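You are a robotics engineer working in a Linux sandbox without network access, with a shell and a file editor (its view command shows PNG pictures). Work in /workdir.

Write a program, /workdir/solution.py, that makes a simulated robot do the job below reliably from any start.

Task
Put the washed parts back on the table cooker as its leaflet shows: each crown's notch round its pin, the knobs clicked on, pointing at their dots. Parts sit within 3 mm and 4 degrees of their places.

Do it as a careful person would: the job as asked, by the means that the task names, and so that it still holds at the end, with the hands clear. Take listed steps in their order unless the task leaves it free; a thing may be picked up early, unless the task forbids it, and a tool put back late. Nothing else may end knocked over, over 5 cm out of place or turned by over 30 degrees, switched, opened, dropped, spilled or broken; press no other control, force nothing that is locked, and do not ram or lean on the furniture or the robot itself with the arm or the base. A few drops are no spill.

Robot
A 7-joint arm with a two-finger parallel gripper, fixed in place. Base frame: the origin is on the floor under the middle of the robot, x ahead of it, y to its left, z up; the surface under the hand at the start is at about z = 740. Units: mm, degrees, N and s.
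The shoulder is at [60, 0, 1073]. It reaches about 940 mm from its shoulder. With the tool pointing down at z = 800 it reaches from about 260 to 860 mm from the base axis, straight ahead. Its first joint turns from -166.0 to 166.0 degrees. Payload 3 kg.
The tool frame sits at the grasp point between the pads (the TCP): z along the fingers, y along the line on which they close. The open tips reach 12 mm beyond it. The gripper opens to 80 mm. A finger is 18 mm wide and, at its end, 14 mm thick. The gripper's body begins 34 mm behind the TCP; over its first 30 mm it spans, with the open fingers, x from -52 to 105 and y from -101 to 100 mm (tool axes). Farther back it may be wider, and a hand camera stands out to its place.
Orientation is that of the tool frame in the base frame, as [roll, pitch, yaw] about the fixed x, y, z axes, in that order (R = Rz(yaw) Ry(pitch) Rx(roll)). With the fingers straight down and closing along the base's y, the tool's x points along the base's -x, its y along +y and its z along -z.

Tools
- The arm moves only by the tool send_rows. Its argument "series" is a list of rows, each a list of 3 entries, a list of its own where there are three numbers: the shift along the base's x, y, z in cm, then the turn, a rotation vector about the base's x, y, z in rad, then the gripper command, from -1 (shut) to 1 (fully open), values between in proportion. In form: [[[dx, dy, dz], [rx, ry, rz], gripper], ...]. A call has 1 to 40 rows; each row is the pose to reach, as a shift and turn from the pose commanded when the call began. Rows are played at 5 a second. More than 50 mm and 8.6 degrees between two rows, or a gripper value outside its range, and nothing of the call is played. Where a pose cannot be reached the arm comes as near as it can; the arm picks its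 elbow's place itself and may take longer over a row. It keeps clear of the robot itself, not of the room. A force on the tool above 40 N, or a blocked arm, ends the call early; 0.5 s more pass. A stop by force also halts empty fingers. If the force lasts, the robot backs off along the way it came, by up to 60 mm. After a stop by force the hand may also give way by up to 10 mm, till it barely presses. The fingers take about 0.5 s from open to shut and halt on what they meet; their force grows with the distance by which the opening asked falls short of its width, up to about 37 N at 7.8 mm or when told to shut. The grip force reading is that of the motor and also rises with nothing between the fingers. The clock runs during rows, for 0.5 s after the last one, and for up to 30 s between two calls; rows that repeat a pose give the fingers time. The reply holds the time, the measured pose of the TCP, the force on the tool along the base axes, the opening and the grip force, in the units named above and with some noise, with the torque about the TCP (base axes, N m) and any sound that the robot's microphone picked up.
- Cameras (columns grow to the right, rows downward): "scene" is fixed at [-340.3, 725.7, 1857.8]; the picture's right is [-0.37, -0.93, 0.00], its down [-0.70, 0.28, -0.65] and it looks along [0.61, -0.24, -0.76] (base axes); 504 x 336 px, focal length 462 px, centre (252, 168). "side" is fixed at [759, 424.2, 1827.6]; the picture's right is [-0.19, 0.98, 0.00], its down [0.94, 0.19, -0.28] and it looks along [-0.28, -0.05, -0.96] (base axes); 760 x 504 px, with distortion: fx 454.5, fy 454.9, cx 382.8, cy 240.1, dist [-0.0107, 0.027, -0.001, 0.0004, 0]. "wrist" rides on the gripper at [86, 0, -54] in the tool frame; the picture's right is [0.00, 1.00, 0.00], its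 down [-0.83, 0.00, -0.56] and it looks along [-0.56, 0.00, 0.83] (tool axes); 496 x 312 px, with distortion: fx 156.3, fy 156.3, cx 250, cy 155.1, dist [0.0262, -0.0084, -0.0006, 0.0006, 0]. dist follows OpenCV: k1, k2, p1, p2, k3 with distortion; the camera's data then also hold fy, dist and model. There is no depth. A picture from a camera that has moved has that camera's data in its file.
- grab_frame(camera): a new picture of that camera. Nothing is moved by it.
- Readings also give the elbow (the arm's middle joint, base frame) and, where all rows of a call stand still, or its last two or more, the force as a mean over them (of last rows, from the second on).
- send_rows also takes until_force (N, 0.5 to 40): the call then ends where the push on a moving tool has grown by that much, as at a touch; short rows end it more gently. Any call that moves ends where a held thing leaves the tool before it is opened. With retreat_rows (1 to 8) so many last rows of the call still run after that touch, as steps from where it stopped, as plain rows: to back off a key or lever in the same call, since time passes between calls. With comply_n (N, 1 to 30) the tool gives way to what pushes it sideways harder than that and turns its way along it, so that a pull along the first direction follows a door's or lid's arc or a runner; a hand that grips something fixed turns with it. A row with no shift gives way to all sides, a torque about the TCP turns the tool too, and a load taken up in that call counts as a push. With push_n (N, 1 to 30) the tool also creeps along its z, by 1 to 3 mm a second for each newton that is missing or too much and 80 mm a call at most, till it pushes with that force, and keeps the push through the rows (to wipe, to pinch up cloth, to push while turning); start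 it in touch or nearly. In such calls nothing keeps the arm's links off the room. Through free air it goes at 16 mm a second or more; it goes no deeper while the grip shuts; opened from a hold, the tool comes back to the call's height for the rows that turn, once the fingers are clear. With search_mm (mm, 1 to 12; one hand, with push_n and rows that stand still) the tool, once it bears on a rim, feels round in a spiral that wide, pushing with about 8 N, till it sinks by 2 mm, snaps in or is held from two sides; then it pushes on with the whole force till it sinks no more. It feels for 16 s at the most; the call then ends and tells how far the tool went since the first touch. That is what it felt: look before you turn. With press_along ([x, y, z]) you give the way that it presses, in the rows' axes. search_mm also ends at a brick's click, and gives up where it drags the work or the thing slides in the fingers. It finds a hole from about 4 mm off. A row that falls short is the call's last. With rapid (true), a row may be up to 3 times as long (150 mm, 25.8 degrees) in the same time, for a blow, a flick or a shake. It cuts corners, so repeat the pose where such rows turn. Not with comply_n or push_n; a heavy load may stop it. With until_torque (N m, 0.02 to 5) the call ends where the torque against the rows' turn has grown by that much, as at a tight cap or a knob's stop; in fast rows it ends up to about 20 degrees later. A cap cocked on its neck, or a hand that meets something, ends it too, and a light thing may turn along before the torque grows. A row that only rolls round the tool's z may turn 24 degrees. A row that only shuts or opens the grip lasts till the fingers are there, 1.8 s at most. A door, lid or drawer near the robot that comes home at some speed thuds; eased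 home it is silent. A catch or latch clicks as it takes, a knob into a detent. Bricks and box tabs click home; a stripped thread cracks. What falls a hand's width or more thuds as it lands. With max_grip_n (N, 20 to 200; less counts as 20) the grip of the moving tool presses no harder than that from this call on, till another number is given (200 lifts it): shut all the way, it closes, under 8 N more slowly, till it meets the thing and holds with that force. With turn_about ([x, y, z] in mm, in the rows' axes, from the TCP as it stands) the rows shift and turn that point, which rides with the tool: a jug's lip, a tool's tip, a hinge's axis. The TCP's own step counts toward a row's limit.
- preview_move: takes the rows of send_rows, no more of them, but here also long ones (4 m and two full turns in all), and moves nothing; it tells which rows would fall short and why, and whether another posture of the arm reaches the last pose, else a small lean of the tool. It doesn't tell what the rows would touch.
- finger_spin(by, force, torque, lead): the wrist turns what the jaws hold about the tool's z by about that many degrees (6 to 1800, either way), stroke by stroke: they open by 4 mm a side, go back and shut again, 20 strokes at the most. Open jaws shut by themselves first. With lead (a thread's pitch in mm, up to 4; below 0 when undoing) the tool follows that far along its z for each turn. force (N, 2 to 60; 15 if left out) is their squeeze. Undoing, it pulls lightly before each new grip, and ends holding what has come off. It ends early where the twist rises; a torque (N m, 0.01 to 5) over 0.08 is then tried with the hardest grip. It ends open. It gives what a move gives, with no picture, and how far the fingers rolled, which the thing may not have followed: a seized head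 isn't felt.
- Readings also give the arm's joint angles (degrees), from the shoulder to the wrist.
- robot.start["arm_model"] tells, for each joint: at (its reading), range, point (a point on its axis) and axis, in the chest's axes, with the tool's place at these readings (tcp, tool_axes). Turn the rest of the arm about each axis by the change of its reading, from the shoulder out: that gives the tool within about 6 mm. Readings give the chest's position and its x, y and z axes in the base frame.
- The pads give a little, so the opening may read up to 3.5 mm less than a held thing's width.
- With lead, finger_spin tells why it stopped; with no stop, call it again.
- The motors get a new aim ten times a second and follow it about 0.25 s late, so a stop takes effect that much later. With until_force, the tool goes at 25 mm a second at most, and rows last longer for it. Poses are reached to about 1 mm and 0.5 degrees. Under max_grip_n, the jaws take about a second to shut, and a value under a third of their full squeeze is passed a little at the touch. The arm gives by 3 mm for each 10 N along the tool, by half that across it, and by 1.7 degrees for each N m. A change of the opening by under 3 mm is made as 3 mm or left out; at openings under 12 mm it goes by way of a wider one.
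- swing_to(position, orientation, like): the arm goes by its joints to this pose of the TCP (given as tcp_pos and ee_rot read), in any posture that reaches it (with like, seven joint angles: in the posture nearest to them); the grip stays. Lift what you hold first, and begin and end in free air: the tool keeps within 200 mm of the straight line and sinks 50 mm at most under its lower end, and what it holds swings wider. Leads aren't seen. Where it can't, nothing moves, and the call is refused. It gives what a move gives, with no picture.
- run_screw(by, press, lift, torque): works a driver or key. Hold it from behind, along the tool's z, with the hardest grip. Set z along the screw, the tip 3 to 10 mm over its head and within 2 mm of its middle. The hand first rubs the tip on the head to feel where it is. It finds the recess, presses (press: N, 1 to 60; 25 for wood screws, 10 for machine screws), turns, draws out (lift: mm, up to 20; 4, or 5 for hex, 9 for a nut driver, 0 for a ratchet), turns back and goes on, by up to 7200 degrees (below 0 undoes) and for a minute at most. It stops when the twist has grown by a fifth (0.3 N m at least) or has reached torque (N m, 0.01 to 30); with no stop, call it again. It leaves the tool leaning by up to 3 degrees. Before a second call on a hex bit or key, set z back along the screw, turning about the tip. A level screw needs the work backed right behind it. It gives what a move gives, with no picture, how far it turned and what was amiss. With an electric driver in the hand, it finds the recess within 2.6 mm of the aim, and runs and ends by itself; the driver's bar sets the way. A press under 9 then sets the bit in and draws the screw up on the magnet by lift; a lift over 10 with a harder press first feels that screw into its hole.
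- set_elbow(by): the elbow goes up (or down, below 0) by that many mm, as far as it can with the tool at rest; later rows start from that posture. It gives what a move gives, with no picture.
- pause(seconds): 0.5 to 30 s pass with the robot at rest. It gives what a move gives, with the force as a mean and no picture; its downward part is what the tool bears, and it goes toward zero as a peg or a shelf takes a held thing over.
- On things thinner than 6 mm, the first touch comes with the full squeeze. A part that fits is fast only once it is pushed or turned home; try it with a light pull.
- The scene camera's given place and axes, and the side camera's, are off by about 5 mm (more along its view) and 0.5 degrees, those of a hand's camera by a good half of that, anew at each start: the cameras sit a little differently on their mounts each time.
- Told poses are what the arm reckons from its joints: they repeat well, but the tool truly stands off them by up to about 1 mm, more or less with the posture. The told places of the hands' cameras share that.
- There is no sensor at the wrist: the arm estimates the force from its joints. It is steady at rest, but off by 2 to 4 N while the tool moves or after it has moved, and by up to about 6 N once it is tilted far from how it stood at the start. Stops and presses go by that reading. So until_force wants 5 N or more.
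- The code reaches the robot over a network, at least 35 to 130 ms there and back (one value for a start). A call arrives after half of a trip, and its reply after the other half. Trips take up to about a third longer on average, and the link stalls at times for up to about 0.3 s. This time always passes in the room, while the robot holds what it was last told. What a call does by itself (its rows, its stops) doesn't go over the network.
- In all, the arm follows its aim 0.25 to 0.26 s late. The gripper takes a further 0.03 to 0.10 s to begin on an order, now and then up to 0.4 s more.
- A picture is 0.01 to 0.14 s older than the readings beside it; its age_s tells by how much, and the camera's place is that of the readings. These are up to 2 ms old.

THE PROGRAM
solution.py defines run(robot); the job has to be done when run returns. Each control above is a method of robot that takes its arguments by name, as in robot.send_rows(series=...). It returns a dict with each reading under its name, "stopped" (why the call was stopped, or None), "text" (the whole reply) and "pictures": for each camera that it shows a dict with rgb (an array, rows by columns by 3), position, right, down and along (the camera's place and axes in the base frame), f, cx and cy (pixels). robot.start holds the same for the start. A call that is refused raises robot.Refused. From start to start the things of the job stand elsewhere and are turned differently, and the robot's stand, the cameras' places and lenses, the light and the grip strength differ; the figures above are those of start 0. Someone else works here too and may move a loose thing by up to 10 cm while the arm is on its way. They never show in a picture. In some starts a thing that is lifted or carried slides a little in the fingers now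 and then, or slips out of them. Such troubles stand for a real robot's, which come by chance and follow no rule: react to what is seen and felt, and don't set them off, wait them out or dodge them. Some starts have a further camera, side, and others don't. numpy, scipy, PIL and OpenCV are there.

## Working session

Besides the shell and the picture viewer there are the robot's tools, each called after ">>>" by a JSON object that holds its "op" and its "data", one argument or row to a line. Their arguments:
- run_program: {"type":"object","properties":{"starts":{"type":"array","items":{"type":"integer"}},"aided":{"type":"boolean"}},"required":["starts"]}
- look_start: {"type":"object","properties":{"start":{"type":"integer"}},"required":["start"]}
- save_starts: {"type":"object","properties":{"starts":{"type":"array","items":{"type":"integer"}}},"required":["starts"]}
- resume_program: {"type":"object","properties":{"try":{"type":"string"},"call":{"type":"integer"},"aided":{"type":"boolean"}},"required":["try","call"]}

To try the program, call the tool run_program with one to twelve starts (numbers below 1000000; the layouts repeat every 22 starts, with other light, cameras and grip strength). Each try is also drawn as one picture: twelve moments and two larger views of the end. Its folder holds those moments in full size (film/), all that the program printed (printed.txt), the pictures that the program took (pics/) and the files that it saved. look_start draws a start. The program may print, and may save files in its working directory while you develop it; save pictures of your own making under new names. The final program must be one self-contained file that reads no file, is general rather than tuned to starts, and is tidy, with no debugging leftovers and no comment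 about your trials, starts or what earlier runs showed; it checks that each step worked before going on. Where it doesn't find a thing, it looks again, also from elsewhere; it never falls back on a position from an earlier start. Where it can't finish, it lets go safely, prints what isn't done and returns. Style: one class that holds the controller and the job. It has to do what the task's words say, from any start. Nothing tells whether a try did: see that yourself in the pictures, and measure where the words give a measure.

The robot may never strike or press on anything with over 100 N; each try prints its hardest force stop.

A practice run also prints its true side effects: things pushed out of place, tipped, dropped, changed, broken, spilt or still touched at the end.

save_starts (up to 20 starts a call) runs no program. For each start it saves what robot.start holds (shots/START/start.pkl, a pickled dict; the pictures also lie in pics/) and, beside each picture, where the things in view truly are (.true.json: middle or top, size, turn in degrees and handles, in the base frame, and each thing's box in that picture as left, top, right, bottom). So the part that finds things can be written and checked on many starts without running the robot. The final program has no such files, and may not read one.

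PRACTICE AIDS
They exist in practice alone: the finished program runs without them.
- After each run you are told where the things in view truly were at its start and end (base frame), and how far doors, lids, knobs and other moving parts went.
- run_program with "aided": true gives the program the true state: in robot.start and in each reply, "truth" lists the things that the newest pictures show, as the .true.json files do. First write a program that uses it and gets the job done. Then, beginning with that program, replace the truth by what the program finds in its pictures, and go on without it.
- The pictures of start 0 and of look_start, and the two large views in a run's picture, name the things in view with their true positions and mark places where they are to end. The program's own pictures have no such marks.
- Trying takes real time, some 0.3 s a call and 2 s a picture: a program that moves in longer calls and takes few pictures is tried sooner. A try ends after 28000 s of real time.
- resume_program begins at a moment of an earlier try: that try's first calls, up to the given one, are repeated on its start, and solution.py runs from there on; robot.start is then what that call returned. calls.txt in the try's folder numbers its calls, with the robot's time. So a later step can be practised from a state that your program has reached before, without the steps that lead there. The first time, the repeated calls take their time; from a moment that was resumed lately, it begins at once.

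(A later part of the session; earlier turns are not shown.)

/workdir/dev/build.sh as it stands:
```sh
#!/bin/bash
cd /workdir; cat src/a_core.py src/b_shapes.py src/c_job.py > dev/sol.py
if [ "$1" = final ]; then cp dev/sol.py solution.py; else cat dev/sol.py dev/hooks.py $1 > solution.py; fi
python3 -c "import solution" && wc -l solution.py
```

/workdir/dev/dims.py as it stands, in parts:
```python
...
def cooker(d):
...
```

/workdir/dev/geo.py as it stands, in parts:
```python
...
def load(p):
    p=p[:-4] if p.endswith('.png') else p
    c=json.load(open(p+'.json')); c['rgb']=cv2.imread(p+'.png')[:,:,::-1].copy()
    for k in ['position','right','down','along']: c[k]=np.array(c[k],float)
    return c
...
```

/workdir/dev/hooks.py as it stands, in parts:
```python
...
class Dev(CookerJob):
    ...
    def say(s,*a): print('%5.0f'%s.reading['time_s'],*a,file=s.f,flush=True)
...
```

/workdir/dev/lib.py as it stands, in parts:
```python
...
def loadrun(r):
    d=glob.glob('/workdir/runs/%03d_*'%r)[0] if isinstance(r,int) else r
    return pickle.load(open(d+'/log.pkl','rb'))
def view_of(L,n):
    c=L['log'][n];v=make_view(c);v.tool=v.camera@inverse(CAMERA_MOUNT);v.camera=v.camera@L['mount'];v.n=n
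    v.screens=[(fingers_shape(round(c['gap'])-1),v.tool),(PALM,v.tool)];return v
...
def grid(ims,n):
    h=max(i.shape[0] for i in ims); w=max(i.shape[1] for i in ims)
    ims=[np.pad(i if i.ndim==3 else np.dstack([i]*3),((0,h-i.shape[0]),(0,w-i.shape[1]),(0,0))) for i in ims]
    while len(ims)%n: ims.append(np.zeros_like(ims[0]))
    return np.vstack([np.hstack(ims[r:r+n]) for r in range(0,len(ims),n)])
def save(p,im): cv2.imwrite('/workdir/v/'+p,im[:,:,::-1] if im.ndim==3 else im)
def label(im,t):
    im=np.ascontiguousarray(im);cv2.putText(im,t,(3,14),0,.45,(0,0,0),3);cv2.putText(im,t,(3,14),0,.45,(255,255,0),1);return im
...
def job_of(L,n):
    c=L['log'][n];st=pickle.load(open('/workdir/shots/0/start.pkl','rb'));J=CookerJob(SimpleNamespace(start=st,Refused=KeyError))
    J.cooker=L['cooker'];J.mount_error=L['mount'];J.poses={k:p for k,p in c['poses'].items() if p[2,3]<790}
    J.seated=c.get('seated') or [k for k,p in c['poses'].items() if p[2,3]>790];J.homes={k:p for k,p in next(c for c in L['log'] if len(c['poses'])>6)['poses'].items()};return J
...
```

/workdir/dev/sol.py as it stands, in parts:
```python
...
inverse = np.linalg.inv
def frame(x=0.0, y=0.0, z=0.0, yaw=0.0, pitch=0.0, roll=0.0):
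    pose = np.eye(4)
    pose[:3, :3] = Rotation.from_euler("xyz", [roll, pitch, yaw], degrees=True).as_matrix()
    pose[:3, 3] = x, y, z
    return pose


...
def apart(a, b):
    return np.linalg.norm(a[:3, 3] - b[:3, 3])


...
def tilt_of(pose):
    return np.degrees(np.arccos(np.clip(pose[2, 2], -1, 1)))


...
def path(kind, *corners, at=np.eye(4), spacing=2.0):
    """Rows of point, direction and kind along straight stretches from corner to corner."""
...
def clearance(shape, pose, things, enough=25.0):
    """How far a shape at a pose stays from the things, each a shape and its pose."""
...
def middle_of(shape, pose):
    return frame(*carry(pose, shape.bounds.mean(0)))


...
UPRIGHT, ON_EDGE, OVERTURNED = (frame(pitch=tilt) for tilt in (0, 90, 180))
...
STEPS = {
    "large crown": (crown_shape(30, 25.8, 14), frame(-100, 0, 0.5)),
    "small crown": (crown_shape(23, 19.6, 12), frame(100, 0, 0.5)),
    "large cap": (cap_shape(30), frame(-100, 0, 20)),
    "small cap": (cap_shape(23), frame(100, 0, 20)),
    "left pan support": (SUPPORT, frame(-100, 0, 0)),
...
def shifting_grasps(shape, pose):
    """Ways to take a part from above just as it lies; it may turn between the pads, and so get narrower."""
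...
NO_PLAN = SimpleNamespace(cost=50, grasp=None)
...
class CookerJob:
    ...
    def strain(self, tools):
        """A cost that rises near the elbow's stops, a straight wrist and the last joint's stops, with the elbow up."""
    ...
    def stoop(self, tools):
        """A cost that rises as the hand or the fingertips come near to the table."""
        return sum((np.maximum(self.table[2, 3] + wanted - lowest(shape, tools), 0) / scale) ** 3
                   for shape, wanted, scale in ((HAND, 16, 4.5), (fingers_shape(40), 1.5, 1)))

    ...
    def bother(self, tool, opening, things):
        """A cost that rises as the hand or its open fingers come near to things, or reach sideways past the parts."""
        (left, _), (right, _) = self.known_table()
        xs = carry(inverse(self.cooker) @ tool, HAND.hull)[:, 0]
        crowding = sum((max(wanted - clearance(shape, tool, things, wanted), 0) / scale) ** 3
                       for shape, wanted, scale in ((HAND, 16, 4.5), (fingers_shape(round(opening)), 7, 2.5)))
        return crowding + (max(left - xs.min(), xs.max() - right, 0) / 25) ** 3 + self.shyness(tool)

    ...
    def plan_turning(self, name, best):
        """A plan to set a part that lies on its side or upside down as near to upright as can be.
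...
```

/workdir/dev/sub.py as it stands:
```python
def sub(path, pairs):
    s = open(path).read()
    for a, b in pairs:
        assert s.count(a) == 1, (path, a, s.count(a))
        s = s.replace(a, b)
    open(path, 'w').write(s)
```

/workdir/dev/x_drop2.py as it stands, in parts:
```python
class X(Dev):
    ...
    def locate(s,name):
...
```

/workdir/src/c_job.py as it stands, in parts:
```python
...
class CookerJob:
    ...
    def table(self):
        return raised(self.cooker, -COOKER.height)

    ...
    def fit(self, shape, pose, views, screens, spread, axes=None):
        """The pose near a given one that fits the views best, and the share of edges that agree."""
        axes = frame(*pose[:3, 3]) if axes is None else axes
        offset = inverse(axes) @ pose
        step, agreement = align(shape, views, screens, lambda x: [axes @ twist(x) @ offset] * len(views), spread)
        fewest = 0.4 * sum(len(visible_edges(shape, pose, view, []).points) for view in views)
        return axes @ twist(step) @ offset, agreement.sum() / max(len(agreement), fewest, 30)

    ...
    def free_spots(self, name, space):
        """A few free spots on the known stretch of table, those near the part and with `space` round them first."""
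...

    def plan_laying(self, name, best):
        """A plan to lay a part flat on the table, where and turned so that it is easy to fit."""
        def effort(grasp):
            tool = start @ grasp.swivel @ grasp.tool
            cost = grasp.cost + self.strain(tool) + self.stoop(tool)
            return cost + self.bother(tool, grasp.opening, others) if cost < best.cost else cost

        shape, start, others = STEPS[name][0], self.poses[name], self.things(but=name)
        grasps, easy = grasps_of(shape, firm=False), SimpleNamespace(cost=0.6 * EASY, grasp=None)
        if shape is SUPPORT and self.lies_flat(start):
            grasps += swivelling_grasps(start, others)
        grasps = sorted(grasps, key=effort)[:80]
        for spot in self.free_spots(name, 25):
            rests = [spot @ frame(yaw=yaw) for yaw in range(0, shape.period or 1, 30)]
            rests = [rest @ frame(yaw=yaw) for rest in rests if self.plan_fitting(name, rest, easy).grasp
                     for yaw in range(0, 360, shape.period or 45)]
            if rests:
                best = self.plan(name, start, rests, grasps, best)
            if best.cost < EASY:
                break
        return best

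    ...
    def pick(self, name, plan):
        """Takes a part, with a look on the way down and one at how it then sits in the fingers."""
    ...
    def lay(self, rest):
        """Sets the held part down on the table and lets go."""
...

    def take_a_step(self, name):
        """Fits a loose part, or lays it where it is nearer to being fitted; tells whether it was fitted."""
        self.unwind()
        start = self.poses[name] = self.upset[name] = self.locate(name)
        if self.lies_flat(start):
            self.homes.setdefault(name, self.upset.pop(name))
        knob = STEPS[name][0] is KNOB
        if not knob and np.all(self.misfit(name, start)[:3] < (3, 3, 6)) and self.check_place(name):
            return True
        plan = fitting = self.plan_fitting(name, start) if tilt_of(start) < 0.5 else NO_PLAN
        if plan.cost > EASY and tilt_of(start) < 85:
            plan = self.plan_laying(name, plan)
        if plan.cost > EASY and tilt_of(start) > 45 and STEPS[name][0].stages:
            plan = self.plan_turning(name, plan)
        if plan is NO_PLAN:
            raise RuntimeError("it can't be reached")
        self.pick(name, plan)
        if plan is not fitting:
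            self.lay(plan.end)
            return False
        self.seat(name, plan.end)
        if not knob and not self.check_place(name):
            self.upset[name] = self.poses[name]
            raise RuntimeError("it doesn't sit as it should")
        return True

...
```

>>> {"op": "run_program", "data": {
  "starts": [1,4,9,14,17,21],
  "aided": true
}}

```text
start 1: the program ran to its end; ended at 1340 s after 471 calls; force stops 0; side effects: none; picture: runs/045_start1/film.png
truly, at the start (base frame, mm): large burner crown middle [342.0, 477.0, 752.0], turned -31.0 degrees; large burner cap middle [586.0, 238.0, 745.0], turned 55.0 degrees; pan support middle [470.0, 648.0, 762.0], turned 168.0 degrees; small burner crown middle [505.0, 283.0, 752.0], turned 179.0 degrees; small burner cap middle [391.0, 399.0, 745.0], turned -114.0 degrees; pan support middle [912.0, 229.0, 762.0], turned -46.0 degrees; coffee pot ring middle [794.0, 68.0, 746.0], turned -74.0 degrees; cooker knob middle [454.0, 357.0, 752.0], turned 56.0 degrees; cooker knob middle [655.0, 145.0, 752.0], turned -171.0 degrees; table cooker middle [683.0, 407.0, 780.0], turned -45.0 degrees
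truly, at the end (base frame, mm): large burner crown middle [624.0, 489.0, 815.0], turned -45.0 degrees; large burner cap middle [623.0, 489.0, 827.0], turned 55.0 degrees; pan support middle [624.0, 490.0, 824.0], turned 135.0 degrees; small burner crown middle [765.0, 348.0, 815.0], turned -45.0 degrees; small burner cap middle [765.0, 348.0, 827.0], turned -60.0 degrees; pan support middle [765.0, 348.0, 824.0], turned -45.0 degrees; coffee pot ring middle [766.0, 348.0, 846.0], turned -45.0 degrees; cooker knob middle [579.0, 367.0, 814.0], turned -45.0 degrees; cooker knob middle [643.0, 303.0, 814.0], turned -45.0 degrees; table cooker middle [683.0, 407.0, 780.0], turned -45.0 degrees; cooker leaflet middle [848.0, 651.0, 873.0], turned -40.0 degrees
large crown: it slipped in the fingers
small cap: dropped on purpose
right pan support: it slipped in the fingers
coffee pot ring: dropped on purpose
coffee pot ring: it slipped in the fingers
left knob: dropped on purpose
right knob: dropped on purpose

start 4: the program ran to its end; ended at 1065 s after 360 calls; force stops 0; side effects: none; picture: runs/045_start4/film.png
truly, at the start (base frame, mm): large burner crown middle [201.0, 555.0, 752.0], turned 174.0 degrees; large burner cap middle [491.0, 154.0, 745.0], turned -110.0 degrees; pan support middle [391.0, 667.0, 762.0], turned 47.0 degrees; small burner crown middle [377.0, 280.0, 752.0], turned -43.0 degrees; small burner cap middle [318.0, 546.0, 745.0], turned 62.0 degrees; pan support middle [776.0, 210.0, 762.0], turned -25.0 degrees; coffee pot ring middle [676.0, -3.0, 746.0], turned -34.0 degrees; cooker knob middle [336.0, 330.0, 752.0], turned -59.0 degrees; cooker knob middle [545.0, 88.0, 752.0], turned -145.0 degrees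; table cooker middle [542.0, 407.0, 780.0], turned -45.0 degrees
truly, at the end (base frame, mm): large burner crown middle [483.0, 489.0, 815.0], turned -44.0 degrees; large burner cap middle [483.0, 490.0, 827.0], turned -110.0 degrees; pan support middle [483.0, 489.0, 824.0], turned 45.0 degrees; small burner crown middle [624.0, 348.0, 815.0], turned -45.0 degrees; small burner cap middle [598.0, 364.0, 821.0], turned 64.0 degrees; pan support middle [623.0, 349.0, 824.0], turned -45.0 degrees; coffee pot ring middle [624.0, 348.0, 846.0], turned 15.0 degrees; cooker knob middle [438.0, 367.0, 814.0], turned -45.0 degrees; cooker knob middle [501.0, 303.0, 814.0], turned -45.0 degrees; table cooker middle [542.0, 407.0, 780.0], turned -45.0 degrees; cooker leaflet middle [748.0, 624.0, 873.0], turned -45.0 degrees
small cap: it isn't where it was
small cap: dropped on purpose
coffee pot ring: dropped on purpose
left knob: dropped on purpose
right knob: dropped on purpose

start 9: the program ran to its end; ended at 743 s after 291 calls; force stops 0; side effects: hob knob0 on the floor; picture: runs/045_start9/film.png
truly, at the start (base frame, mm): large burner crown middle [347.0, 523.0, 752.0], turned 154.0 degrees; large burner cap middle [521.0, 199.0, 745.0], turned -66.0 degrees; pan support middle [427.0, 652.0, 762.0], turned -37.0 degrees; small burner crown middle [482.0, 273.0, 752.0], turned 39.0 degrees; small burner cap middle [302.0, 386.0, 745.0], turned 84.0 degrees; pan support middle [825.0, 194.0, 762.0], turned 53.0 degrees; coffee pot ring middle [709.0, 81.0, 746.0], turned -21.0 degrees; cooker knob middle [413.0, 352.0, 752.0], turned 37.0 degrees; cooker knob middle [574.0, 142.0, 752.0], turned -35.0 degrees; glass peg middle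 [203.0, 663.0, 801.0], turned 135.0 degrees; drain stopper middle [136.0, 602.0, 752.0], turned 135.0 degrees; glass peg middle [235.0, 694.0, 801.0], turned 135.0 degrees; glass peg middle [267.0, 726.0, 801.0], turned 135.0 degrees; peg tip middle [72.0, 666.0, 750.0], turned 135.0 degrees; peg tip middle [112.0, 706.0, 750.0], turned 135.0 degrees; divider middle [298.0, 757.0, 800.0], turned -45.0 degrees
truly, at the end (base frame, mm): large burner crown middle [553.0, 490.0, 815.0], turned -45.0 degrees; large burner cap middle [553.0, 490.0, 827.0], turned -66.0 degrees; pan support middle [553.0, 489.0, 824.0], turned -45.0 degrees; small burner crown middle [694.0, 347.0, 815.0], turned -45.0 degrees; small burner cap middle [694.0, 347.0, 827.0], turned 84.0 degrees; pan support middle [694.0, 347.0, 824.0], turned 45.0 degrees; coffee pot ring middle [695.0, 348.0, 846.0], turned -44.0 degrees; cooker knob middle [728.0, 429.0, 12.0], turned 100.0 degrees; cooker knob middle [572.0, 303.0, 814.0], turned -46.0 degrees; table cooker middle [612.0, 407.0, 780.0], turned -45.0 degrees; cooker leaflet middle [820.0, 569.0, 873.0], turned -49.0 degrees
small cap: dropped on purpose
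coffee pot ring: dropped on purpose
left knob: dropped on purpose
right knob: dropped on purpose

start 14: the program ran to its end; ended at 1114 s after 402 calls; force stops 0; side effects: none; picture: runs/045_start14/film.png
truly, at the start (base frame, mm): large burner crown middle [140.0, 545.0, 752.0], turned -152.0 degrees; large burner cap middle [448.0, 264.0, 745.0], turned 136.0 degrees; pan support middle [395.0, 771.0, 762.0], turned 42.0 degrees; small burner crown middle [418.0, 342.0, 752.0], turned -40.0 degrees; small burner cap middle [280.0, 453.0, 745.0], turned -20.0 degrees; pan support middle [800.0, 302.0, 762.0], turned -31.0 degrees; coffee pot ring middle [662.0, 172.0, 746.0], turned -21.0 degrees; cooker knob middle [365.0, 381.0, 752.0], turned 18.0 degrees; cooker knob middle [545.0, 206.0, 752.0], turned -45.0 degrees; table cooker middle [542.0, 478.0, 780.0], turned -45.0 degrees
truly, at the end (base frame, mm): large burner crown middle [482.0, 561.0, 815.0], turned -45.0 degrees; large burner cap middle [482.0, 561.0, 827.0], turned 137.0 degrees; pan support middle [482.0, 560.0, 824.0], turned 45.0 degrees; small burner crown middle [624.0, 419.0, 815.0], turned -45.0 degrees; small burner cap middle [624.0, 419.0, 827.0], turned 83.0 degrees; pan support middle [624.0, 420.0, 824.0], turned -45.0 degrees; coffee pot ring middle [624.0, 419.0, 846.0], turned 15.0 degrees; cooker knob middle [438.0, 438.0, 814.0], turned -45.0 degrees; cooker knob middle [501.0, 374.0, 814.0], turned -45.0 degrees; table cooker middle [542.0, 478.0, 780.0], turned -45.0 degrees; cooker leaflet middle [758.0, 625.0, 873.0], turned -45.0 degrees
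small cap: it isn't where it was
small cap: dropped on purpose
coffee pot ring: dropped on purpose
left knob: dropped on purpose
right knob: dropped on purpose

start 17: the program ran to its end; ended at 1062 s after 378 calls; force stops 0; side effects: none; picture: runs/045_start17/film.png
truly, at the start (base frame, mm): large burner crown middle [267.0, 609.0, 752.0], turned -102.0 degrees; large burner cap middle [561.0, 161.0, 745.0], turned -111.0 degrees; pan support middle [408.0, 737.0, 762.0], turned -146.0 degrees; small burner crown middle [474.0, 282.0, 752.0], turned -126.0 degrees; small burner cap middle [276.0, 462.0, 745.0], turned -140.0 degrees; pan support middle [863.0, 274.0, 762.0], turned 126.0 degrees; coffee pot ring middle [695.0, 65.0, 746.0], turned 47.0 degrees; cooker knob middle [400.0, 322.0, 752.0], turned -156.0 degrees; cooker knob middle [740.0, 216.0, 752.0], turned -156.0 degrees; table cooker middle [577.0, 443.0, 780.0], turned -45.0 degrees
truly, at the end (base frame, mm): large burner crown middle [518.0, 525.0, 815.0], turned -45.0 degrees; large burner cap middle [518.0, 525.0, 827.0], turned -111.0 degrees; pan support middle [518.0, 525.0, 824.0], turned -135.0 degrees; small burner crown middle [659.0, 383.0, 815.0], turned -46.0 degrees; small burner cap middle [659.0, 384.0, 827.0], turned -139.0 degrees; pan support middle [660.0, 384.0, 824.0], turned 135.0 degrees; coffee pot ring middle [660.0, 384.0, 846.0], turned 15.0 degrees; cooker knob middle [473.0, 402.0, 814.0], turned -45.0 degrees; cooker knob middle [537.0, 339.0, 814.0], turned -45.0 degrees; table cooker middle [577.0, 443.0, 780.0], turned -45.0 degrees; cooker leaflet middle [833.0, 618.0, 873.0], turned -45.0 degrees
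small cap: dropped on purpose
coffee pot ring: dropped on purpose
left knob: dropped on purpose
right knob: dropped on purpose

start 21: the program ran to its end; ended at 1062 s after 375 calls; force stops 0; side effects: none; picture: runs/045_start21/film.png
truly, at the start (base frame, mm): large burner crown middle [191.0, 497.0, 752.0], turned -24.0 degrees; large burner cap middle [332.0, 156.0, 745.0], turned 138.0 degrees; pan support middle [355.0, 728.0, 762.0], turned 132.0 degrees; small burner crown middle [293.0, 242.0, 752.0], turned -17.0 degrees; small burner cap middle [90.0, 397.0, 745.0], turned 138.0 degrees; pan support middle [790.0, 266.0, 762.0], turned 62.0 degrees; coffee pot ring middle [565.0, 86.0, 746.0], turned 81.0 degrees; cooker knob middle [210.0, 318.0, 752.0], turned 170.0 degrees; cooker knob middle [428.0, 70.0, 752.0], turned 139.0 degrees; glass peg middle [26.0, 627.0, 801.0], turned 135.0 degrees; glass peg middle [58.0, 659.0, 801.0], turned 135.0 degrees; table cooker middle [436.0, 372.0, 780.0], turned -45.0 degrees; glass peg middle [90.0, 691.0, 801.0], turned 135.0 degrees; drain stopper middle [-41.0, 567.0, 752.0], turned 135.0 degrees; divider middle [121.0, 722.0, 800.0], turned -45.0 degrees; peg block middle [90.0, 691.0, 753.0], turned -45.0 degrees
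truly, at the end (base frame, mm): large burner crown middle [376.0, 454.0, 815.0], turned -45.0 degrees; large burner cap middle [376.0, 454.0, 827.0], turned 138.0 degrees; pan support middle [377.0, 454.0, 824.0], turned 135.0 degrees; small burner crown middle [517.0, 312.0, 815.0], turned -45.0 degrees; small burner cap middle [204.0, 345.0, 745.0], turned 147.0 degrees; pan support middle [517.0, 313.0, 824.0], turned 45.0 degrees; coffee pot ring middle [518.0, 312.0, 846.0], turned 15.0 degrees; cooker knob middle [332.0, 332.0, 814.0], turned -45.0 degrees; cooker knob middle [395.0, 268.0, 814.0], turned -45.0 degrees; table cooker middle [436.0, 372.0, 780.0], turned -45.0 degrees; cooker leaflet middle [629.0, 559.0, 873.0], turned -49.0 degrees
small cap: dropped on purpose
small cap: it can't be reached
small cap: it can't be reached
coffee pot ring: dropped on purpose
left knob: dropped on purpose
right knob: dropped on purpose
```

```bash
cd /workdir && grep -H -E "VERDICT|RESULT.*False|DROPPED" runs/045_*/trace.txt | sed 's/runs\/045_//' | cut -c1-170; echo; grep -n -A40 "DROPPED small cap" runs/045_start4/trace.txt | cut -c1-200 | head -70
```

```text
start1/trace.txt:  286   DROPPED small cap row 11 [ -38. -106.   45.]
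start1/trace.txt:  340   VERDICT small cap OK (array([ -36., -105.,   11.]), 12)
start1/trace.txt:  617   DROPPED coffee pot ring row 16 [100.  -5.  99.]
start1/trace.txt:  676   VERDICT coffee pot ring OK (array([101.,  -4.,  49.]), 5)
start1/trace.txt: 1018   DROPPED left knob row 21 [ -45. -109.   69.]
start1/trace.txt: 1076   VERDICT left knob OK (array([ -45., -110.,   21.]), 38)
start1/trace.txt: 1226   DROPPED right knob row 23 [  45. -118.   37.]
start1/trace.txt: 1284   VERDICT right knob OK (array([  46., -119.,   14.]), 0)
start14/trace.txt:  225   DROPPED small cap row 13 [ 61. -41.  45.]
start14/trace.txt:  311   VERDICT small cap OK (array([ 67., -34.,   9.]), 13)
start14/trace.txt:  466   DROPPED coffee pot ring row 13 [122. -13.  99.]
start14/trace.txt:  519   VERDICT coffee pot ring OK (array([119.,  -8.,  46.]), 8)
start14/trace.txt:  646   DROPPED left knob row 12 [ -45. -118.   32.]
start14/trace.txt:  703   VERDICT left knob OK (array([ -44., -167.,  -51.]), 125)
start14/trace.txt: 1000   DROPPED right knob row 10 [  45. -118.   37.]
start14/trace.txt: 1058   VERDICT right knob OK (array([  44., -118.,   12.]), 0)
start17/trace.txt:  224   DROPPED small cap row 14 [  7. -62.  45.]
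start17/trace.txt:  264   VERDICT small cap OK (array([  8., -58.,   5.]), 0)
start17/trace.txt:  395   DROPPED coffee pot ring row 19 [100.  -7. 100.]
start17/trace.txt:  453   VERDICT coffee pot ring OK (array([104.,  -2.,  48.]), 5)
start17/trace.txt:  597   DROPPED left knob row 16 [-100. -167.   37.]
start17/trace.txt:  654   VERDICT left knob OK (array([ -86., -160.,  -47.]), 110)
start17/trace.txt:  956   DROPPED right knob row 14 [ 107. -107.   68.]
start17/trace.txt: 1013   VERDICT right knob OK (array([ 105., -109.,   12.]), 0)
start21/trace.txt:  188   DROPPED small cap row 9 [-143. -160.   76.]
start21/trace.txt:  227   VERDICT small cap OK (array([-143., -198.,  -58.]), 180)
start21/trace.txt:  288   RESULT small cap False (dropped)
start21/trace.txt:  380   DROPPED coffee pot ring row 13 [122. -14.  68.]
start21/trace.txt:  432   VERDICT coffee pot ring OK (array([125., -13.,  47.]), 7)
start21/trace.txt:  560   DROPPED left knob row 21 [ -51. -133.   37.]
start21/trace.txt:  621   VERDICT left knob OK (array([ -54., -131.,   18.]), 28)
start21/trace.txt:  722   DROPPED right knob row 20 [  90. -150.   37.]
start21/trace.txt:  783   VERDICT right knob OK (array([ 111., -192.,  -51.]), 125)
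start4/trace.txt:  261   DROPPED small cap row 18 [73. -7. 50.]
start4/trace.txt:  329   VERDICT small cap MISSED (array([72., -8., 19.]), 41)
start4/trace.txt:  344   RESULT small cap False (dropped)
start4/trace.txt:  440   DROPPED coffee pot ring row 20 [100.   0.  63.]
start4/trace.txt:  497   VERDICT coffee pot ring OK (array([102.,  -1.,  44.]), 0)
start4/trace.txt:  539   DROPPED left knob row 8 [ -45. -111.   68.]
start4/trace.txt:  596   VERDICT left knob OK (array([-40., -95.,  17.]), 91)
start4/trace.txt:  810   DROPPED right knob row 17 [  45. -110.   69.]
start4/trace.txt:  907   VERDICT right knob OK (array([ 47., -90.,  17.]), 91)
start9/trace.txt:  217   DROPPED small cap row 13 [ -9. -96.  77.]
start9/trace.txt:  255   VERDICT small cap OK (array([ -8., -93.,   4.]), 0)
start9/trace.txt:  376   DROPPED coffee pot ring row 17 [100.  -6.  94.]
start9/trace.txt:  431   VERDICT coffee pot ring OK (array([100.,   1.,  43.]), 0)
start9/trace.txt:  520   DROPPED left knob row 11 [ -63. -140.   68.]
start9/trace.txt:  614   VERDICT left knob MISSED (array([  66.,   82., -791.]), 0)
start9/trace.txt:  614   RESULT left knob False (dropped)
start9/trace.txt:  635   DROPPED right knob row 11 [  45. -118.   37.]
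start9/trace.txt:  692   VERDICT right knob OK (array([  45., -117.,   12.]), 0)

113:  261   DROPPED small cap row 18 [73. -7. 50.]
114-  261 !! dropped on purpose
115-  262   grip 0 0.0 31.0
116-  265 == small cap cpu 41
117-  279   examine cap 23 [43, 44, 45] [664.9 334.2 802.1] 0.0  0.09
118-  279   examine cap 23 [43, 44, 45] [673.5 327.8 825.1] 150.0  tilt 90 0.11
119-  279   examine cap 23 [43, 44, 45] [671.5 323.5 795.9] 5.5 ASKEW tilt 62 0.31
120-  279   examine cap 23 [43, 44, 45] [802.3 453.6 740.1] 0.0  0.27
121-  279   examine cap 23 [43, 44, 45] [803.5 438.2 763.1] -178.4  tilt 90 0.15
122-  279   examine cap 23 [43, 44, 45] [775.3 433.4 757.1] -4.7 ASKEW tilt 56 0.48
123-  279   examine cap 23 [43, 44, 45] [588.8 368.8 802.1] 0.0  0.23
124-  279   examine cap 23 [43, 44, 45] [582.  375.2 825.1] 156.5  tilt 90 0.19
125-  279   examine cap 23 [43, 44, 45] [582.5 376.  809.3] 4.1 ASKEW tilt 84 0.27
126-  279   examine cap 23 [43, 44, 45] [597.4 379.4 802.1] 0.0  0.19
127-  279   examine cap 23 [43, 44, 45] [588.1 384.7 825.1] 139.4  tilt 90 0.18
128-  279   examine cap 23 [43, 44, 45] [590.3 379.2 796.3] 29.5 ASKEW tilt 112 0.33
129-  279   examine cap 23 [43, 44, 45] [669.  354.2 802.1] 0.0  0.08
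130-  279   examine cap 23 [43, 44, 45] [689.2 354.1 825.1] -165.5  tilt 90 0.15
131-  279   examine cap 23 [43, 44, 45] [677.  349.  789.1] 19.4 ASKEW tilt 80 0.32
132-  320   examine cap 23 [46, 47, 48] [780.7 440.6 740.1] -0.0  0.01
133-  320   examine cap 23 [46, 47, 48] [787.7 439.8 763.1] 46.3  tilt 90 0.14
134-  320   examine cap 23 [46, 47, 48] [784.7 445.6 743.8] 3.3 ASKEW tilt 66 0.27
135-  329   VERDICT small cap MISSED (array([72., -8., 19.]), 41)
136-  344   RESULT small cap False (dropped)
137-  344 == left pan support cpu 80
138-  348   examine support 73 [53] [389.7 667.7 740.1] 47.3  0.89
139-  348  located [389.7 667.7 761.8] yaw 47 tilt 0 [('pan support', [391.0, 667.0, 762.0], 47.0, 0)]
140-  348   misfit [199. -62.   0.   2.]
141-  348  plan 0.0 head 137 -> 135 lean 0 0 z 44 w 6 strain 0.0 0.0 stoop 0.0 0.0 out 0.0 clear [16. 23. 25.  6.]  cpu 82
142-  356   fit pick support [54] [-0.3  0.7  0.  -0.  -0.   0.1] 0.84
143-  362   grip 0 5.7 44.2
144-  362   fit pick support [55] [-0.6  0.3 -0.  -0.  -0.   0.2] 0.83
145-  366   fit check_hold support [56] [ 0.1  0.1  0.8  0.1 -0.1 -0. ] 0.77
146-  366   fit check_cooker cooker [56] [-0.3  0.2  0.  -0.  -0.  -0. ] 0.85
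147-  370   play 8 8 z 846.5 want 839.3 gap 5.7   in row 7: TOUCH
148-  370   fit check_hold support [57] [ 0.4  0.4 -0.7  0.4 -0.4 -0. ] 0.52
149-  370   fit check_hold support [57] [-0.  0. -0.  0.  0.  0.] 0.50
150-  370   misfit [0.5 0.4 0.  0.2]
151-  378   fit sits support [58, 59] [ 0.8  0.4 -0.   0.   0.   0.1] 0.64
152-  378   fit sits support [58, 59] [-0.1 -0.1 -0.5  0.   0.3 -0. ] 0.65
153-  378   misfit [ 0.9 -0.   0.   0.1]
```

```bash
cd /workdir && grep -n -A50 "DROPPED small cap" runs/045_start21/trace.txt | cut -c1-200 | head -80; cat dev/hooks.py
```

```text
89:  188   DROPPED small cap row 9 [-143. -160.   76.]
90-  188 !! dropped on purpose
91-  190   grip 0 0.0 20.3
92-  192 == small cap cpu 28
93-  205   examine cap 23 [35, 36, 37] [202.8 344.3 740.9] 0.0  0.68
94-  205   examine cap 23 [35, 36, 37] [194.9 348.2 763.9] -20.2  tilt 90 0.15
95-  205   examine cap 23 [35, 36, 37] [202.6 345.  747.5] -106.3 ASKEW tilt 172 0.81
96-  227   examine cap 23 [38, 39, 40] [202.7 344.3 740.9] 0.0  0.62
97-  227   examine cap 23 [38, 39, 40] [203.4 345.5 763.9] 53.8  tilt 90 0.22
98-  227   examine cap 23 [38, 39, 40] [202.2 344.7 740.3] -1.5 ASKEW tilt 8 0.63
99-  227  located [202.7 344.3 745.9] yaw -90 tilt 180 [('small burner cap', [204.0, 345.0, 745.0], 147.0, 180)]
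100-  227   VERDICT small cap OK (array([-143., -198.,  -58.]), 180)
101-  227   misfit [314.6 -72.  180.    0. ]
102-  227 !! it can't be reached
103-  241 == small cap cpu 50
104-  252   examine cap 23 [41, 42, 43] [203.1 344.3 740.9] 0.0  0.69
105-  252   examine cap 23 [41, 42, 43] [200.2 345.7 763.9] 178.5  tilt 90 0.18
106-  252   examine cap 23 [41, 42, 43] [202.9 344.5 747.8] -80.8 ASKEW tilt 178 0.80
107-  274   examine cap 23 [44, 45, 46] [202.7 344.2 740.9] 0.0  0.62
108-  274   examine cap 23 [44, 45, 46] [203.5 345.2 763.9] 51.6  tilt 90 0.21
109-  274   examine cap 23 [44, 45, 46] [202.9 344.3 749.6] 39.7 ASKEW tilt 179 0.75
110-  274  located [202.9 344.3 746.8] yaw 40 tilt 179 [('small burner cap', [204.0, 345.0, 745.0], 147.0, 180)]
111-  274   misfit [314.5 -71.1 178.9   0. ]
112-  274 !! it can't be reached
113-  288   RESULT small cap False (dropped)
114-  288 == left pan support cpu 73
115-  292   examine support 73 [47] [353.1 727.7 740.9] 41.4  0.92
116-  292  located [353.1 727.7 762.6] yaw 41 tilt 0 [('pan support', [355.0, 728.0, 762.0], 132.0, 0)]
117-  292   misfit [274.9 -62.    0.    3.4]
118-  292  plan 6.3 head 42 -> 45 lean 10 10 z 45 w 6 strain 4.6 0.0 stoop 0.0 0.0 out 0.0 clear [25. 25. 25.  8.]  cpu 75
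119-  301   fit pick support [48] [ 0.3 -0.2 -0.  -0.  -0.   0.2] 0.86
120-  307   grip 0 5.9 26.9
121-  307   fit pick support [49] [ 0.2  0.4  0.  -0.  -0.  -0. ] 0.76
122-  312   fit check_hold support [50] [ 0.  -0.   0.  -0.2 -0.2 -0. ] 0.69
123-  312   fit check_cooker cooker [50] [-0.5  0.  -0.   0.  -0.  -0. ] 0.79
124-  316   play 8 8 z 848.1 want 840.9 gap 5.9   in row 8: TOUCH
125-  316   fit check_hold support [51] [ 0.1 -0.1 -0.  -0.1 -0.1 -0. ] 0.46
126-  316   misfit [ 0.9 -0.1  0.   0.2]
127-  323   fit sits support [52, 53] [ 0.5  0.7 -0.   0.   0.  -0.3] 0.76
128-  323   fit sits support [52, 53] [ 0.   0.1 -0.2  0.1  0.1  0.1] 0.77
129-  323   misfit [ 0.9 -0.   0.   0.3]
130-  323   RESULT left pan support True 
131-  323 == right pan support cpu 77
132-  328   examine support 73 [54] [788.1 264.9 740.9] 61.1  0.92
133-  328  located [788.1 264.9 762.6] yaw 61 tilt 0 [('pan support', [790.0, 266.0, 762.0], 62.0, 0)]
134-  328   misfit [276.5 -62.    0.   16.3]
135-  328  plan 0.2 head 61 -> 45 lean 0 0 z 44 w 6 strain 0.0 0.0 stoop 0.0 0.0 out 0.1 clear [15. 25. 25. 17.]  cpu 79
136-  335   fit pick support [55] [ 0.3  0.1 -0.  -0.   0.   0.1] 0.87
137-  341   grip 0 5.9 27.3
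138-  341   fit pick support [56] [-0.  -0.  -0.  -0.  -0.  -0.2] 0.82
139-  346   fit check_hold support [57] [ 0. -0.  1. -0. -0.  0.] 0.81


# ---- development hooks
import pickle,time,traceback
np.set_printoptions(suppress=True,precision=2,linewidth=200)
class Dev(CookerJob):
    def __init__(s,r):
        super().__init__(r);s.log=[];s.fits=[];s.f=open('trace.txt','w');s.name='';s.t0=time.process_time()
    def say(s,*a): print('%5.0f'%s.reading['time_s'],*a,file=s.f,flush=True)
    def play(s,poses,**o):
        try: return super().play(poses,**o)
        finally:
            d=s.reading;r=d['stopped']
            if r or d.get('heard') or (o and s.held): s.say('  play',*o.values(),len(poses),'z %.1f want %.1f'%(s.tool[2,3],poses[-1][2,3]),'gap',d['finger_gap'],d.get('heard') or '',d.get('the tool went since the first touch') or '',(r or '').replace('the force on the tool changed by as much as was asked','TOUCH').split(';')[0][8:90])
    def move(s,*goals,**o):
        try: return super().move(*goals,**o)
        except RuntimeError as e:
            if 'arrive' in str(e):
                g=goals[-1];s.say('  NOARRIVE want',g[:3,3].round(0),'head %.0f tilt %.0f'%(s.heading(g)-s.bearing(g),180-tilt_of(g)),'off',untwist(inverse(g)@s.tool).round(1),'q',s.reading['joint angles'],s.reading['text'][:600].replace('\n',' | '))
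            raise
    def grip(s,o):
        r=super().grip(o)
        if o==0: s.say('  grip',o,r,s.reading['grip_force'])
        return r
    def look(s):
        g=s.robot.grab_frame;keep={}
        class R:
            def grab_frame(_,**k): keep['o']=g(**k);return keep['o']
        r=s.robot;s.robot=R()
        try: v=super().look()
        finally: s.robot=r
        c=dict(keep['o']['pictures']['wrist']);v.n=len(s.log)
        c.update(truth=keep['o'].get('truth'),gap=s.reading['finger_gap'],tcp=s.reading['tcp_pos'],rot=s.reading['ee_rot'],name=s.name,by=[f.name for f in traceback.extract_stack()[:-1] if f.name in CookerJob.__dict__],
                 cooker=s.cooker,mount=s.mount_error,poses=dict(s.poses),seated=list(s.seated),held=s.held and s.held.pose,t=s.reading['time_s'],q=s.reading['joint angles'])
        s.log.append(c);return v
    def fit(s,shape,pose,views,screens,spread,axes=None):
        p,sc=super().fit(shape,pose,views,screens,spread,axes);by=traceback.extract_stack()[-2].name
        s.fits.append(dict(kind=shape.kind,r=getattr(shape,'radius',0),pose=p,score=sc,views=[getattr(v,'n',-1) for v in views],by=by))
        if by!='examine': s.say('  fit',by,shape.kind,s.fits[-1]['views'],untwist(inverse(pose)@p).round(1),'%.2f'%sc)
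        return p,sc
    def examine(s,shape,pose,views,screens,askew=False):
        p,sc=super().examine(shape,pose,views,screens,askew)
        s.say('  examine',shape.kind,shape.radius,[getattr(v,'n',-1) for v in views],p[:3,3].round(1),'%.1f'%yaw_of(p),('ASKEW' if askew else '')+(' tilt %.0f'%tilt_of(p) if askew or tilt_of(p)>1 else ''),'%.2f'%sc);return p,sc
    def calibrate(s):
        super().calibrate();s.say('calib',untwist(s.mount_error),s.cooker[:3,3],'%.2f'%yaw_of(s.cooker))
    def check_hold(s,view):
        b=s.held.pose;super().check_hold(view)
        if s.held.pose is not b: s.say('  SLID',untwist(s.held.pose@inverse(b)).round(1))
    def pick(s,name,plan):
        g=plan.grasp
        pick=s.poses[name]@g.swivel@g.tool;put=plan.end@g.tool;th=s.things(but=name)
        s.say(' plan %.1f head %.0f -> %.0f lean %.0f %.0f z %.0f w %.0f strain %.1f %.1f stoop %.1f %.1f out %.1f'%(plan.cost,s.heading(pick)-yaw_of(s.cooker),s.heading(put)-yaw_of(s.cooker),180-tilt_of(pick),180-tilt_of(put),g.tool[2,3],g.gaps[1]-4,s.strain(pick),s.strain(put),s.stoop(pick),s.stoop(put),s.bother(pick,g.opening,th)),
              'clear',np.array([clearance(h,t,th) for t in(pick,put) for h in(HAND,fingers_shape(round(g.opening)))]).round(0),'LAY %s tilt %.0f -> %.0f'%((inverse(s.cooker)@plan.end)[:2,3].round(0),tilt_of(s.poses[name]),tilt_of(plan.end)) if lowest(STEPS[name][0],plan.end)<780 else '','cpu %.0f'%(time.process_time()-s.t0))
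        return super().pick(name,plan)
    def unwind(s):
        q=s.reading['joint angles'];super().unwind()
        if q!=s.reading['joint angles']: s.say('  UNWOUND',q,s.reading['joint angles'],s.reading['stopped'])
    def locate(s,name):
        p=super().locate(name);c=s.log[-1];T=c['truth'];T=(T['things'] if isinstance(T,dict) else T) or []
        m=middle_of(STEPS[name][0],p)[:3,3];T=sorted(T,key=lambda t:np.linalg.norm(t['centre']-m))[:1]
        s.say(' located',m.round(1),'yaw %.0f tilt %.0f'%(yaw_of(p),tilt_of(p)),[(t['name'],t['centre'],t['yaw'],t['tilt']) for t in T]);return p
    def misfit(s,name,pose):
        m=super().misfit(name,pose);s.say('  misfit',m.round(1));return m
    def fit_part(s,name,*a):
        s.name=name;s.say('==',name,'cpu %.0f'%(time.process_time()-s.t0))
        try: return super().fit_part(name,*a)
        except Exception as e: s.say('!!',e);raise
    def inspect(s):
        s.name='inspect';s.say('== inspect');return super().inspect()
_notch=notch_of
def notch_of(*a):
    p,l=_notch(*a);DEV.say('  notch %.1f lead %.2f'%(yaw_of(p),l));return p,l
def run(robot):
    global DEV
    d=DEV=globals().get('X',Dev)(robot)
    try: d.run()
    finally:
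        d.say('end cpu %.0f'%(time.process_time()-d.t0))
        pickle.dump(dict(log=d.log,fits=d.fits,cooker=d.cooker,mount=d.mount_error,poses=d.poses),open('log.pkl','wb'))
```

```bash
cd /workdir && cat dev/lib.py; ls runs/045_start21 shots | head -40
```

```text
import sys,pickle,time,re,glob,os
exec(open('/workdir/dev/sol.py').read())
np.set_printoptions(suppress=True,precision=2,linewidth=200)
def loadrun(r):
    d=glob.glob('/workdir/runs/%03d_*'%r)[0] if isinstance(r,int) else r
    return pickle.load(open(d+'/log.pkl','rb'))
def view_of(L,n):
    c=L['log'][n];v=make_view(c);v.tool=v.camera@inverse(CAMERA_MOUNT);v.camera=v.camera@L['mount'];v.n=n
    v.screens=[(fingers_shape(round(c['gap'])-1),v.tool),(PALM,v.tool)];return v
def gam(im,g=.8,p=99.5): return (np.clip(im/max(1,np.percentile(im,p)),0,1)**g*255).astype(np.uint8)
def grid(ims,n):
    h=max(i.shape[0] for i in ims); w=max(i.shape[1] for i in ims)
    ims=[np.pad(i if i.ndim==3 else np.dstack([i]*3),((0,h-i.shape[0]),(0,w-i.shape[1]),(0,0))) for i in ims]
    while len(ims)%n: ims.append(np.zeros_like(ims[0]))
    return np.vstack([np.hstack(ims[r:r+n]) for r in range(0,len(ims),n)])
def save(p,im): cv2.imwrite('/workdir/v/'+p,im[:,:,::-1] if im.ndim==3 else im)
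def label(im,t):
    im=np.ascontiguousarray(im);cv2.putText(im,t,(3,14),0,.45,(0,0,0),3);cv2.putText(im,t,(3,14),0,.45,(255,255,0),1);return im
def overlay(shape,pose,v,screens=(),size=330,text='',pad=10,dots=True):
    px=project(v,pose,shape.wire);lo=px.min(0)-pad;hi=px.max(0)+pad;c=(lo+hi)/2;s=size/(hi-lo).max()
    M=np.array([[s,0,size/2-s*c[0]],[0,s,size/2-s*c[1]]])
    im=gam(np.maximum(cv2.warpAffine(v.rgb,M,(size,size),flags=cv2.INTER_CUBIC),0))
    if dots:
        e=visible_edges(shape,pose,v,list(screens));off,w=edge_offsets(v,e,1.5);a=w*np.exp(-(off/.9)**2)
        for p,k in zip(e.pixels@M[:,:2].T+M[:,2],a): cv2.circle(im,tuple(np.round(p*4).astype(int)),4,(0,255,0) if k>.4 else(255,0,0),-1,cv2.LINE_AA,2)
    return label(im[::-1,::-1],text)
def tru(c):
    T=c['truth'];return (T['things'] if isinstance(T,dict) else T) or []
def true_cooker(L):
    for c in L['log']:
        for t in tru(c):
            if t['name']=='table cooker': return frame(*t['centre'][:2],802,t['yaw'])@frame(0,16.2)
TN={'large crown':'large burner crown','small crown':'small burner crown','large cap':'large burner cap','small cap':'small burner cap','left pan support':'pan support','right pan support':'pan support','coffee pot ring':'coffee pot ring','left knob':'cooker knob','right knob':'cooker knob'}
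def job_of(L,n):
    c=L['log'][n];st=pickle.load(open('/workdir/shots/0/start.pkl','rb'));J=CookerJob(SimpleNamespace(start=st,Refused=KeyError))
    J.cooker=L['cooker'];J.mount_error=L['mount'];J.poses={k:p for k,p in c['poses'].items() if p[2,3]<790}
    J.seated=c.get('seated') or [k for k,p in c['poses'].items() if p[2,3]>790];J.homes={k:p for k,p in next(c for c in L['log'] if len(c['poses'])>6)['poses'].items()};return J
def true_of(c,name,near):
    T=[t for t in tru(c) if t['name']==TN[name]]
    return min(T,key=lambda t:np.linalg.norm(t['centre']-near[:3,3])) if T else None
def drops_of(pattern):
    out=[]
    for r in sorted(glob.glob('/workdir/runs/'+pattern)):
        if not os.path.exists(r+'/drops.pkl'): continue
        L=loadrun(r)
        for d in pickle.load(open(r+'/drops.pkl','rb')):
            if d.get('truth') and d['truth']['centre'][2]>700: out.append(SimpleNamespace(**d,L=L,run=r.split('/')[-1]))
    return out
def crop(v,centre,r,size=260,text=''):
    px=project(v,frame(*centre),lattice((-r,r),(-r,r),(-r/2,r/2)));lo=px.min(0);hi=px.max(0);c=project(v,frame(*centre),np.zeros((1,3)))[0];s=size/min((hi-lo).max(),300)
    M=np.array([[s,0,size/2-s*c[0]],[0,s,size/2-s*c[1]]])
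    return label(gam(np.maximum(cv2.warpAffine(v.rgb,M,(size,size),flags=cv2.INTER_CUBIC),0))[::-1,::-1],text)
runs/045_start21:
calls.txt
drops.pkl
film
film.png
log.pkl
pics
printed.txt
solution.py
trace.txt

shots:
0
1
10
11
12
13
14
15
16
17
18
19
2
20
21
3
4
5
6
7
8
9
```

```bash
cd /workdir && cat > dev/t6.py <<'E'
exec(open('/workdir/dev/lib.py').read())
L=loadrun('/workdir/runs/045_start21');J=job_of(L,38)
st=pickle.load(open('/workdir/shots/21/start.pkl','rb'))
J.shoulder=np.add(st["chest position"], st["arm_model"]["point"][1])
J.leaflet=[f for f in L['fits'] if f['kind']=='leaflet'][0]['pose']
name='small cap';shape=STEPS[name][0]
J.poses[name]=start=frame(202.7,344.3,740.9)@frame(z=10)@OVERTURNED
print(J.shoulder,J.cooker[:3,3],{k:(inverse(J.cooker)@p)[:3,3].round(0) for k,p in J.poses.items()})
t=time.time();p=J.plan_turning(name,NO_PLAN);print(p.cost,time.time()-t)
gs=shifting_grasps(shape,start);print(len(gs))
things=J.things(but=name)
c=np.array([[g.cost,J.strain(start@g.tool),J.stoop(start@g.tool),J.bother(start@g.tool,g.opening,things)] for g in gs])
o=np.argsort(c.sum(1))[:5];print(c[o])
corners=[J.cooker@frame(x,-117) for x in(-171,171)]
for cn in corners:
    print(apart(cn,middle_of(shape,start)))
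big=SimpleNamespace(cost=500,grasp=None)
t=time.time();p=J.plan_turning(name,SimpleNamespace(cost=120,grasp=None));print(p.cost,time.time()-t, (inverse(J.cooker)@p.end)[:3,3], tilt_of(p.end))
E
python3 dev/t6.py
```

```text
[  59.8    0.  1072.8] [445.22 382.66 802.87] {'left pan support': array([-307.,  178.,  -62.]), 'right pan support': array([326., 160., -62.]), 'coffee pot ring': array([ 295., -126.,  -62.]), 'left knob': array([-120., -214.,  -62.]), 'right knob': array([ 210., -235.,  -62.]), 'small cap': array([-143., -199.,  -52.])}
50 4.703769207000732
504
[[ 3.19 22.04  0.   18.6 ]
 [ 3.19 22.08  0.   18.6 ]
 [ 2.67  9.01  0.   37.31]
 [ 0.17  9.7   0.   43.16]
 [ 2.67  8.93  0.   44.25]]
103.76556536287862
330.0174072359701
53.86469893695436 5.1749773025512695 [ 171. -117.   10.] 179.9999808899595
```

```bash
cd /workdir && cat >> dev/t6.py <<'E'
for n in (30,35,38,44):
    print(n,[(t['name'],(inverse(J.cooker)@frame(*t['centre']))[:3,3].round(0),t['tilt']) for t in tru(L['log'][n]) if 'knob' in t['name'] or 'small burner cap' in t['name']])
save('a.png',grid([label(gam(view_of(L,n).rgb),str(n)) for n in (35,36,38,39)],2))
E
python3 dev/t6.py | tail -4
```

```text
30 [('small burner cap', array([-260., -242.,  -58.]), 0), ('cooker knob', array([-120., -213.,  -51.]), 0), ('cooker knob', array([ 210., -232.,  -51.]), 0)]
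35 [('small burner cap', array([-143., -198.,  -58.]), 180), ('cooker knob', array([-110., -240.,  -51.]), 0), ('cooker knob', array([ 210., -232.,  -51.]), 0)]
38 [('small burner cap', array([-143., -198.,  -58.]), 180), ('cooker knob', array([-110., -240.,  -51.]), 0), ('cooker knob', array([ 210., -232.,  -51.]), 0)]
44 [('small burner cap', array([-143., -198.,  -58.]), 180), ('cooker knob', array([-110., -240.,  -51.]), 0), ('cooker knob', array([ 210., -232.,  -51.]), 0)]
```

View /workdir/v/a.png

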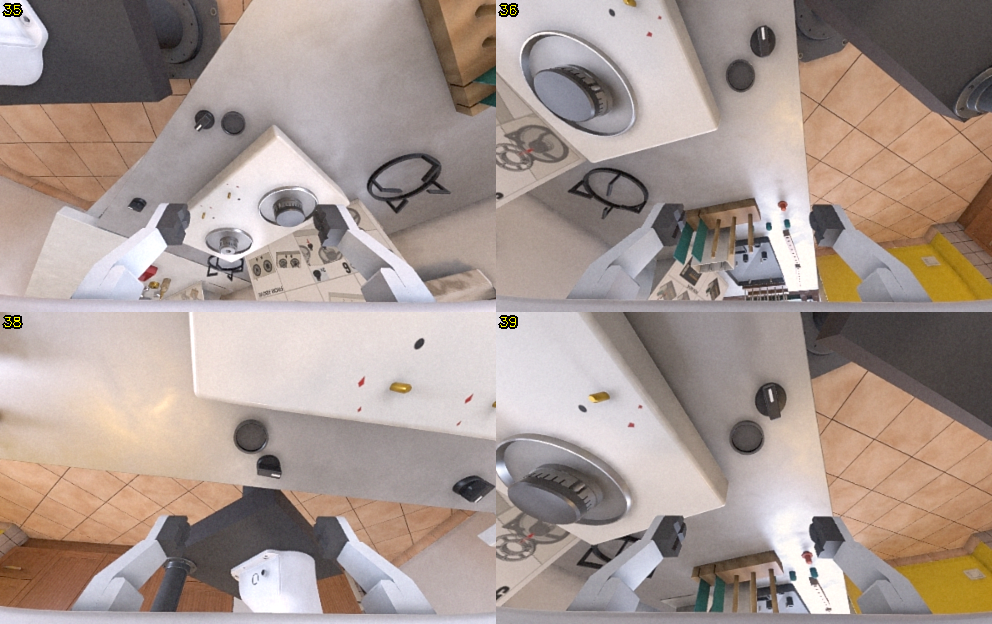

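```bash
cd /workdir && cp -r src src_v5 && cat > /tmp/e.py <<'E'
import sys;sys.path.insert(0,'/workdir/dev')
from sub import sub
sub('/workdir/src/c_job.py',[
('''    def plan_laying(self, name, best):
        """A plan to lay a part flat on the table, where and turned so that it is easy to fit."""
''','''    def plan_laying(self, name, best, space=25):
        """A plan to lay a part flat on the table with `space` round it, where and turned so that it is easy to fit."""
'''),
('for spot in self.free_spots(name, 25):','for spot in self.free_spots(name, space):'),
('''    def take_a_step(self, name):
''','''    def make_room(self, name):
        """Takes the loose part that lies nearest to one that can't be reached, and lays it further off."""
        shape, start = STEPS[name][0], self.poses[name]
        gaps = {other: clearance(shape, start, [(STEPS[other][0], pose)], 100) for other, pose in self.poses.items()}
        other = min(gaps.keys() - {name}, key=gaps.get, default=None)
        plan = NO_PLAN
        if other and gaps[other] < 60:
            self.poses[other], self.poses[name] = self.locate(other), start
            plan = self.plan_laying(other, NO_PLAN, 80)
        if plan is NO_PLAN:
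            raise RuntimeError("it can't be reached")
        self.pick(other, plan)
        self.lay(plan.end)

    def take_a_step(self, name):
'''),
('''        if plan is NO_PLAN:
            raise RuntimeError("it can't be reached")
        self.pick(name, plan)
''','''        if plan is NO_PLAN:
            self.make_room(name)
            return False
        self.pick(name, plan)
'''),
])
E
python3 /tmp/e.py && dev/build.sh dev/x_drop2.py && cat > dev/t6.py <<'E'
exec(open('/workdir/dev/lib.py').read())
L=loadrun('/workdir/runs/045_start21');J=job_of(L,38)
J.leaflet=[f for f in L['fits'] if f['kind']=='leaflet'][0]['pose']
name='small cap';shape=STEPS[name][0]
J.poses[name]=start=frame(202.7,344.3,740.9)@frame(z=10)@OVERTURNED
for yaw in range(0,180,30):
    J.poses['left knob']=J.table@frame(-110,-240,0,yaw)
    t=time.time();p=J.plan_laying('left knob',NO_PLAN,80);print(yaw,p.cost,p.grasp and (inverse(J.cooker)@p.end)[:3,3],time.time()-t)
t=time.time();q=J.plan_turning(name,NO_PLAN);print(q.cost,time.time()-t)
J.poses['left knob']=p.end
t=time.time();q=J.plan_turning(name,NO_PLAN);print(q.cost,time.time()-t, (inverse(J.cooker)@q.end)[:3,3], tilt_of(q.end))
E
python3 dev/t6.py
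```

```text
1657 solution.py
0 0.7719018474396288 [ -21.17 -253.74  -62.  ] 3.5169811248779297
30 0.8405938324085039 [ -21.17 -253.74  -62.  ] 3.5234386920928955
60 3.3813637523204387 [ -21.17 -253.74  -62.  ] 3.467987060546875
90 3.909602220286254 [ -21.17 -253.74  -62.  ] 3.547036647796631
120 3.497803131529736 [ -21.17 -253.74  -62.  ] 3.506103992462158
150 3.16512160051982 [ -21.17 -253.74  -62.  ] 3.5365307331085205
17.517848808123066 5.160351753234863
16.09534501764881 5.038217067718506 [-171. -117.   10.] 179.9999808899595
```

```bash
cd /workdir && cat > dev/x_room.py <<'E'
class X(Dev):
    "pretends once per part that it can't be reached, where it has a near neighbour"
    def __init__(s,r):
        super().__init__(r);s.roomed=set();s.busy=False
    def crowded(s,name):
        return not s.busy and name==s.name and name not in s.roomed and any(clearance(STEPS[name][0],s.poses[name],[(STEPS[o][0],p)],100)<60 for o,p in s.poses.items() if o!=name)
    def plan_fitting(s,name,*a): return NO_PLAN if s.crowded(name) else super().plan_fitting(name,*a)
    def plan_laying(s,name,*a): return NO_PLAN if s.crowded(name) else super().plan_laying(name,*a)
    def make_room(s,name):
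        s.roomed.add(name);s.say('  MAKE ROOM',name);return super().make_room(name)
E
dev/build.sh dev/x_room.py; awk 'length>120' dev/sol.py
```

```text
1599 solution.py
```

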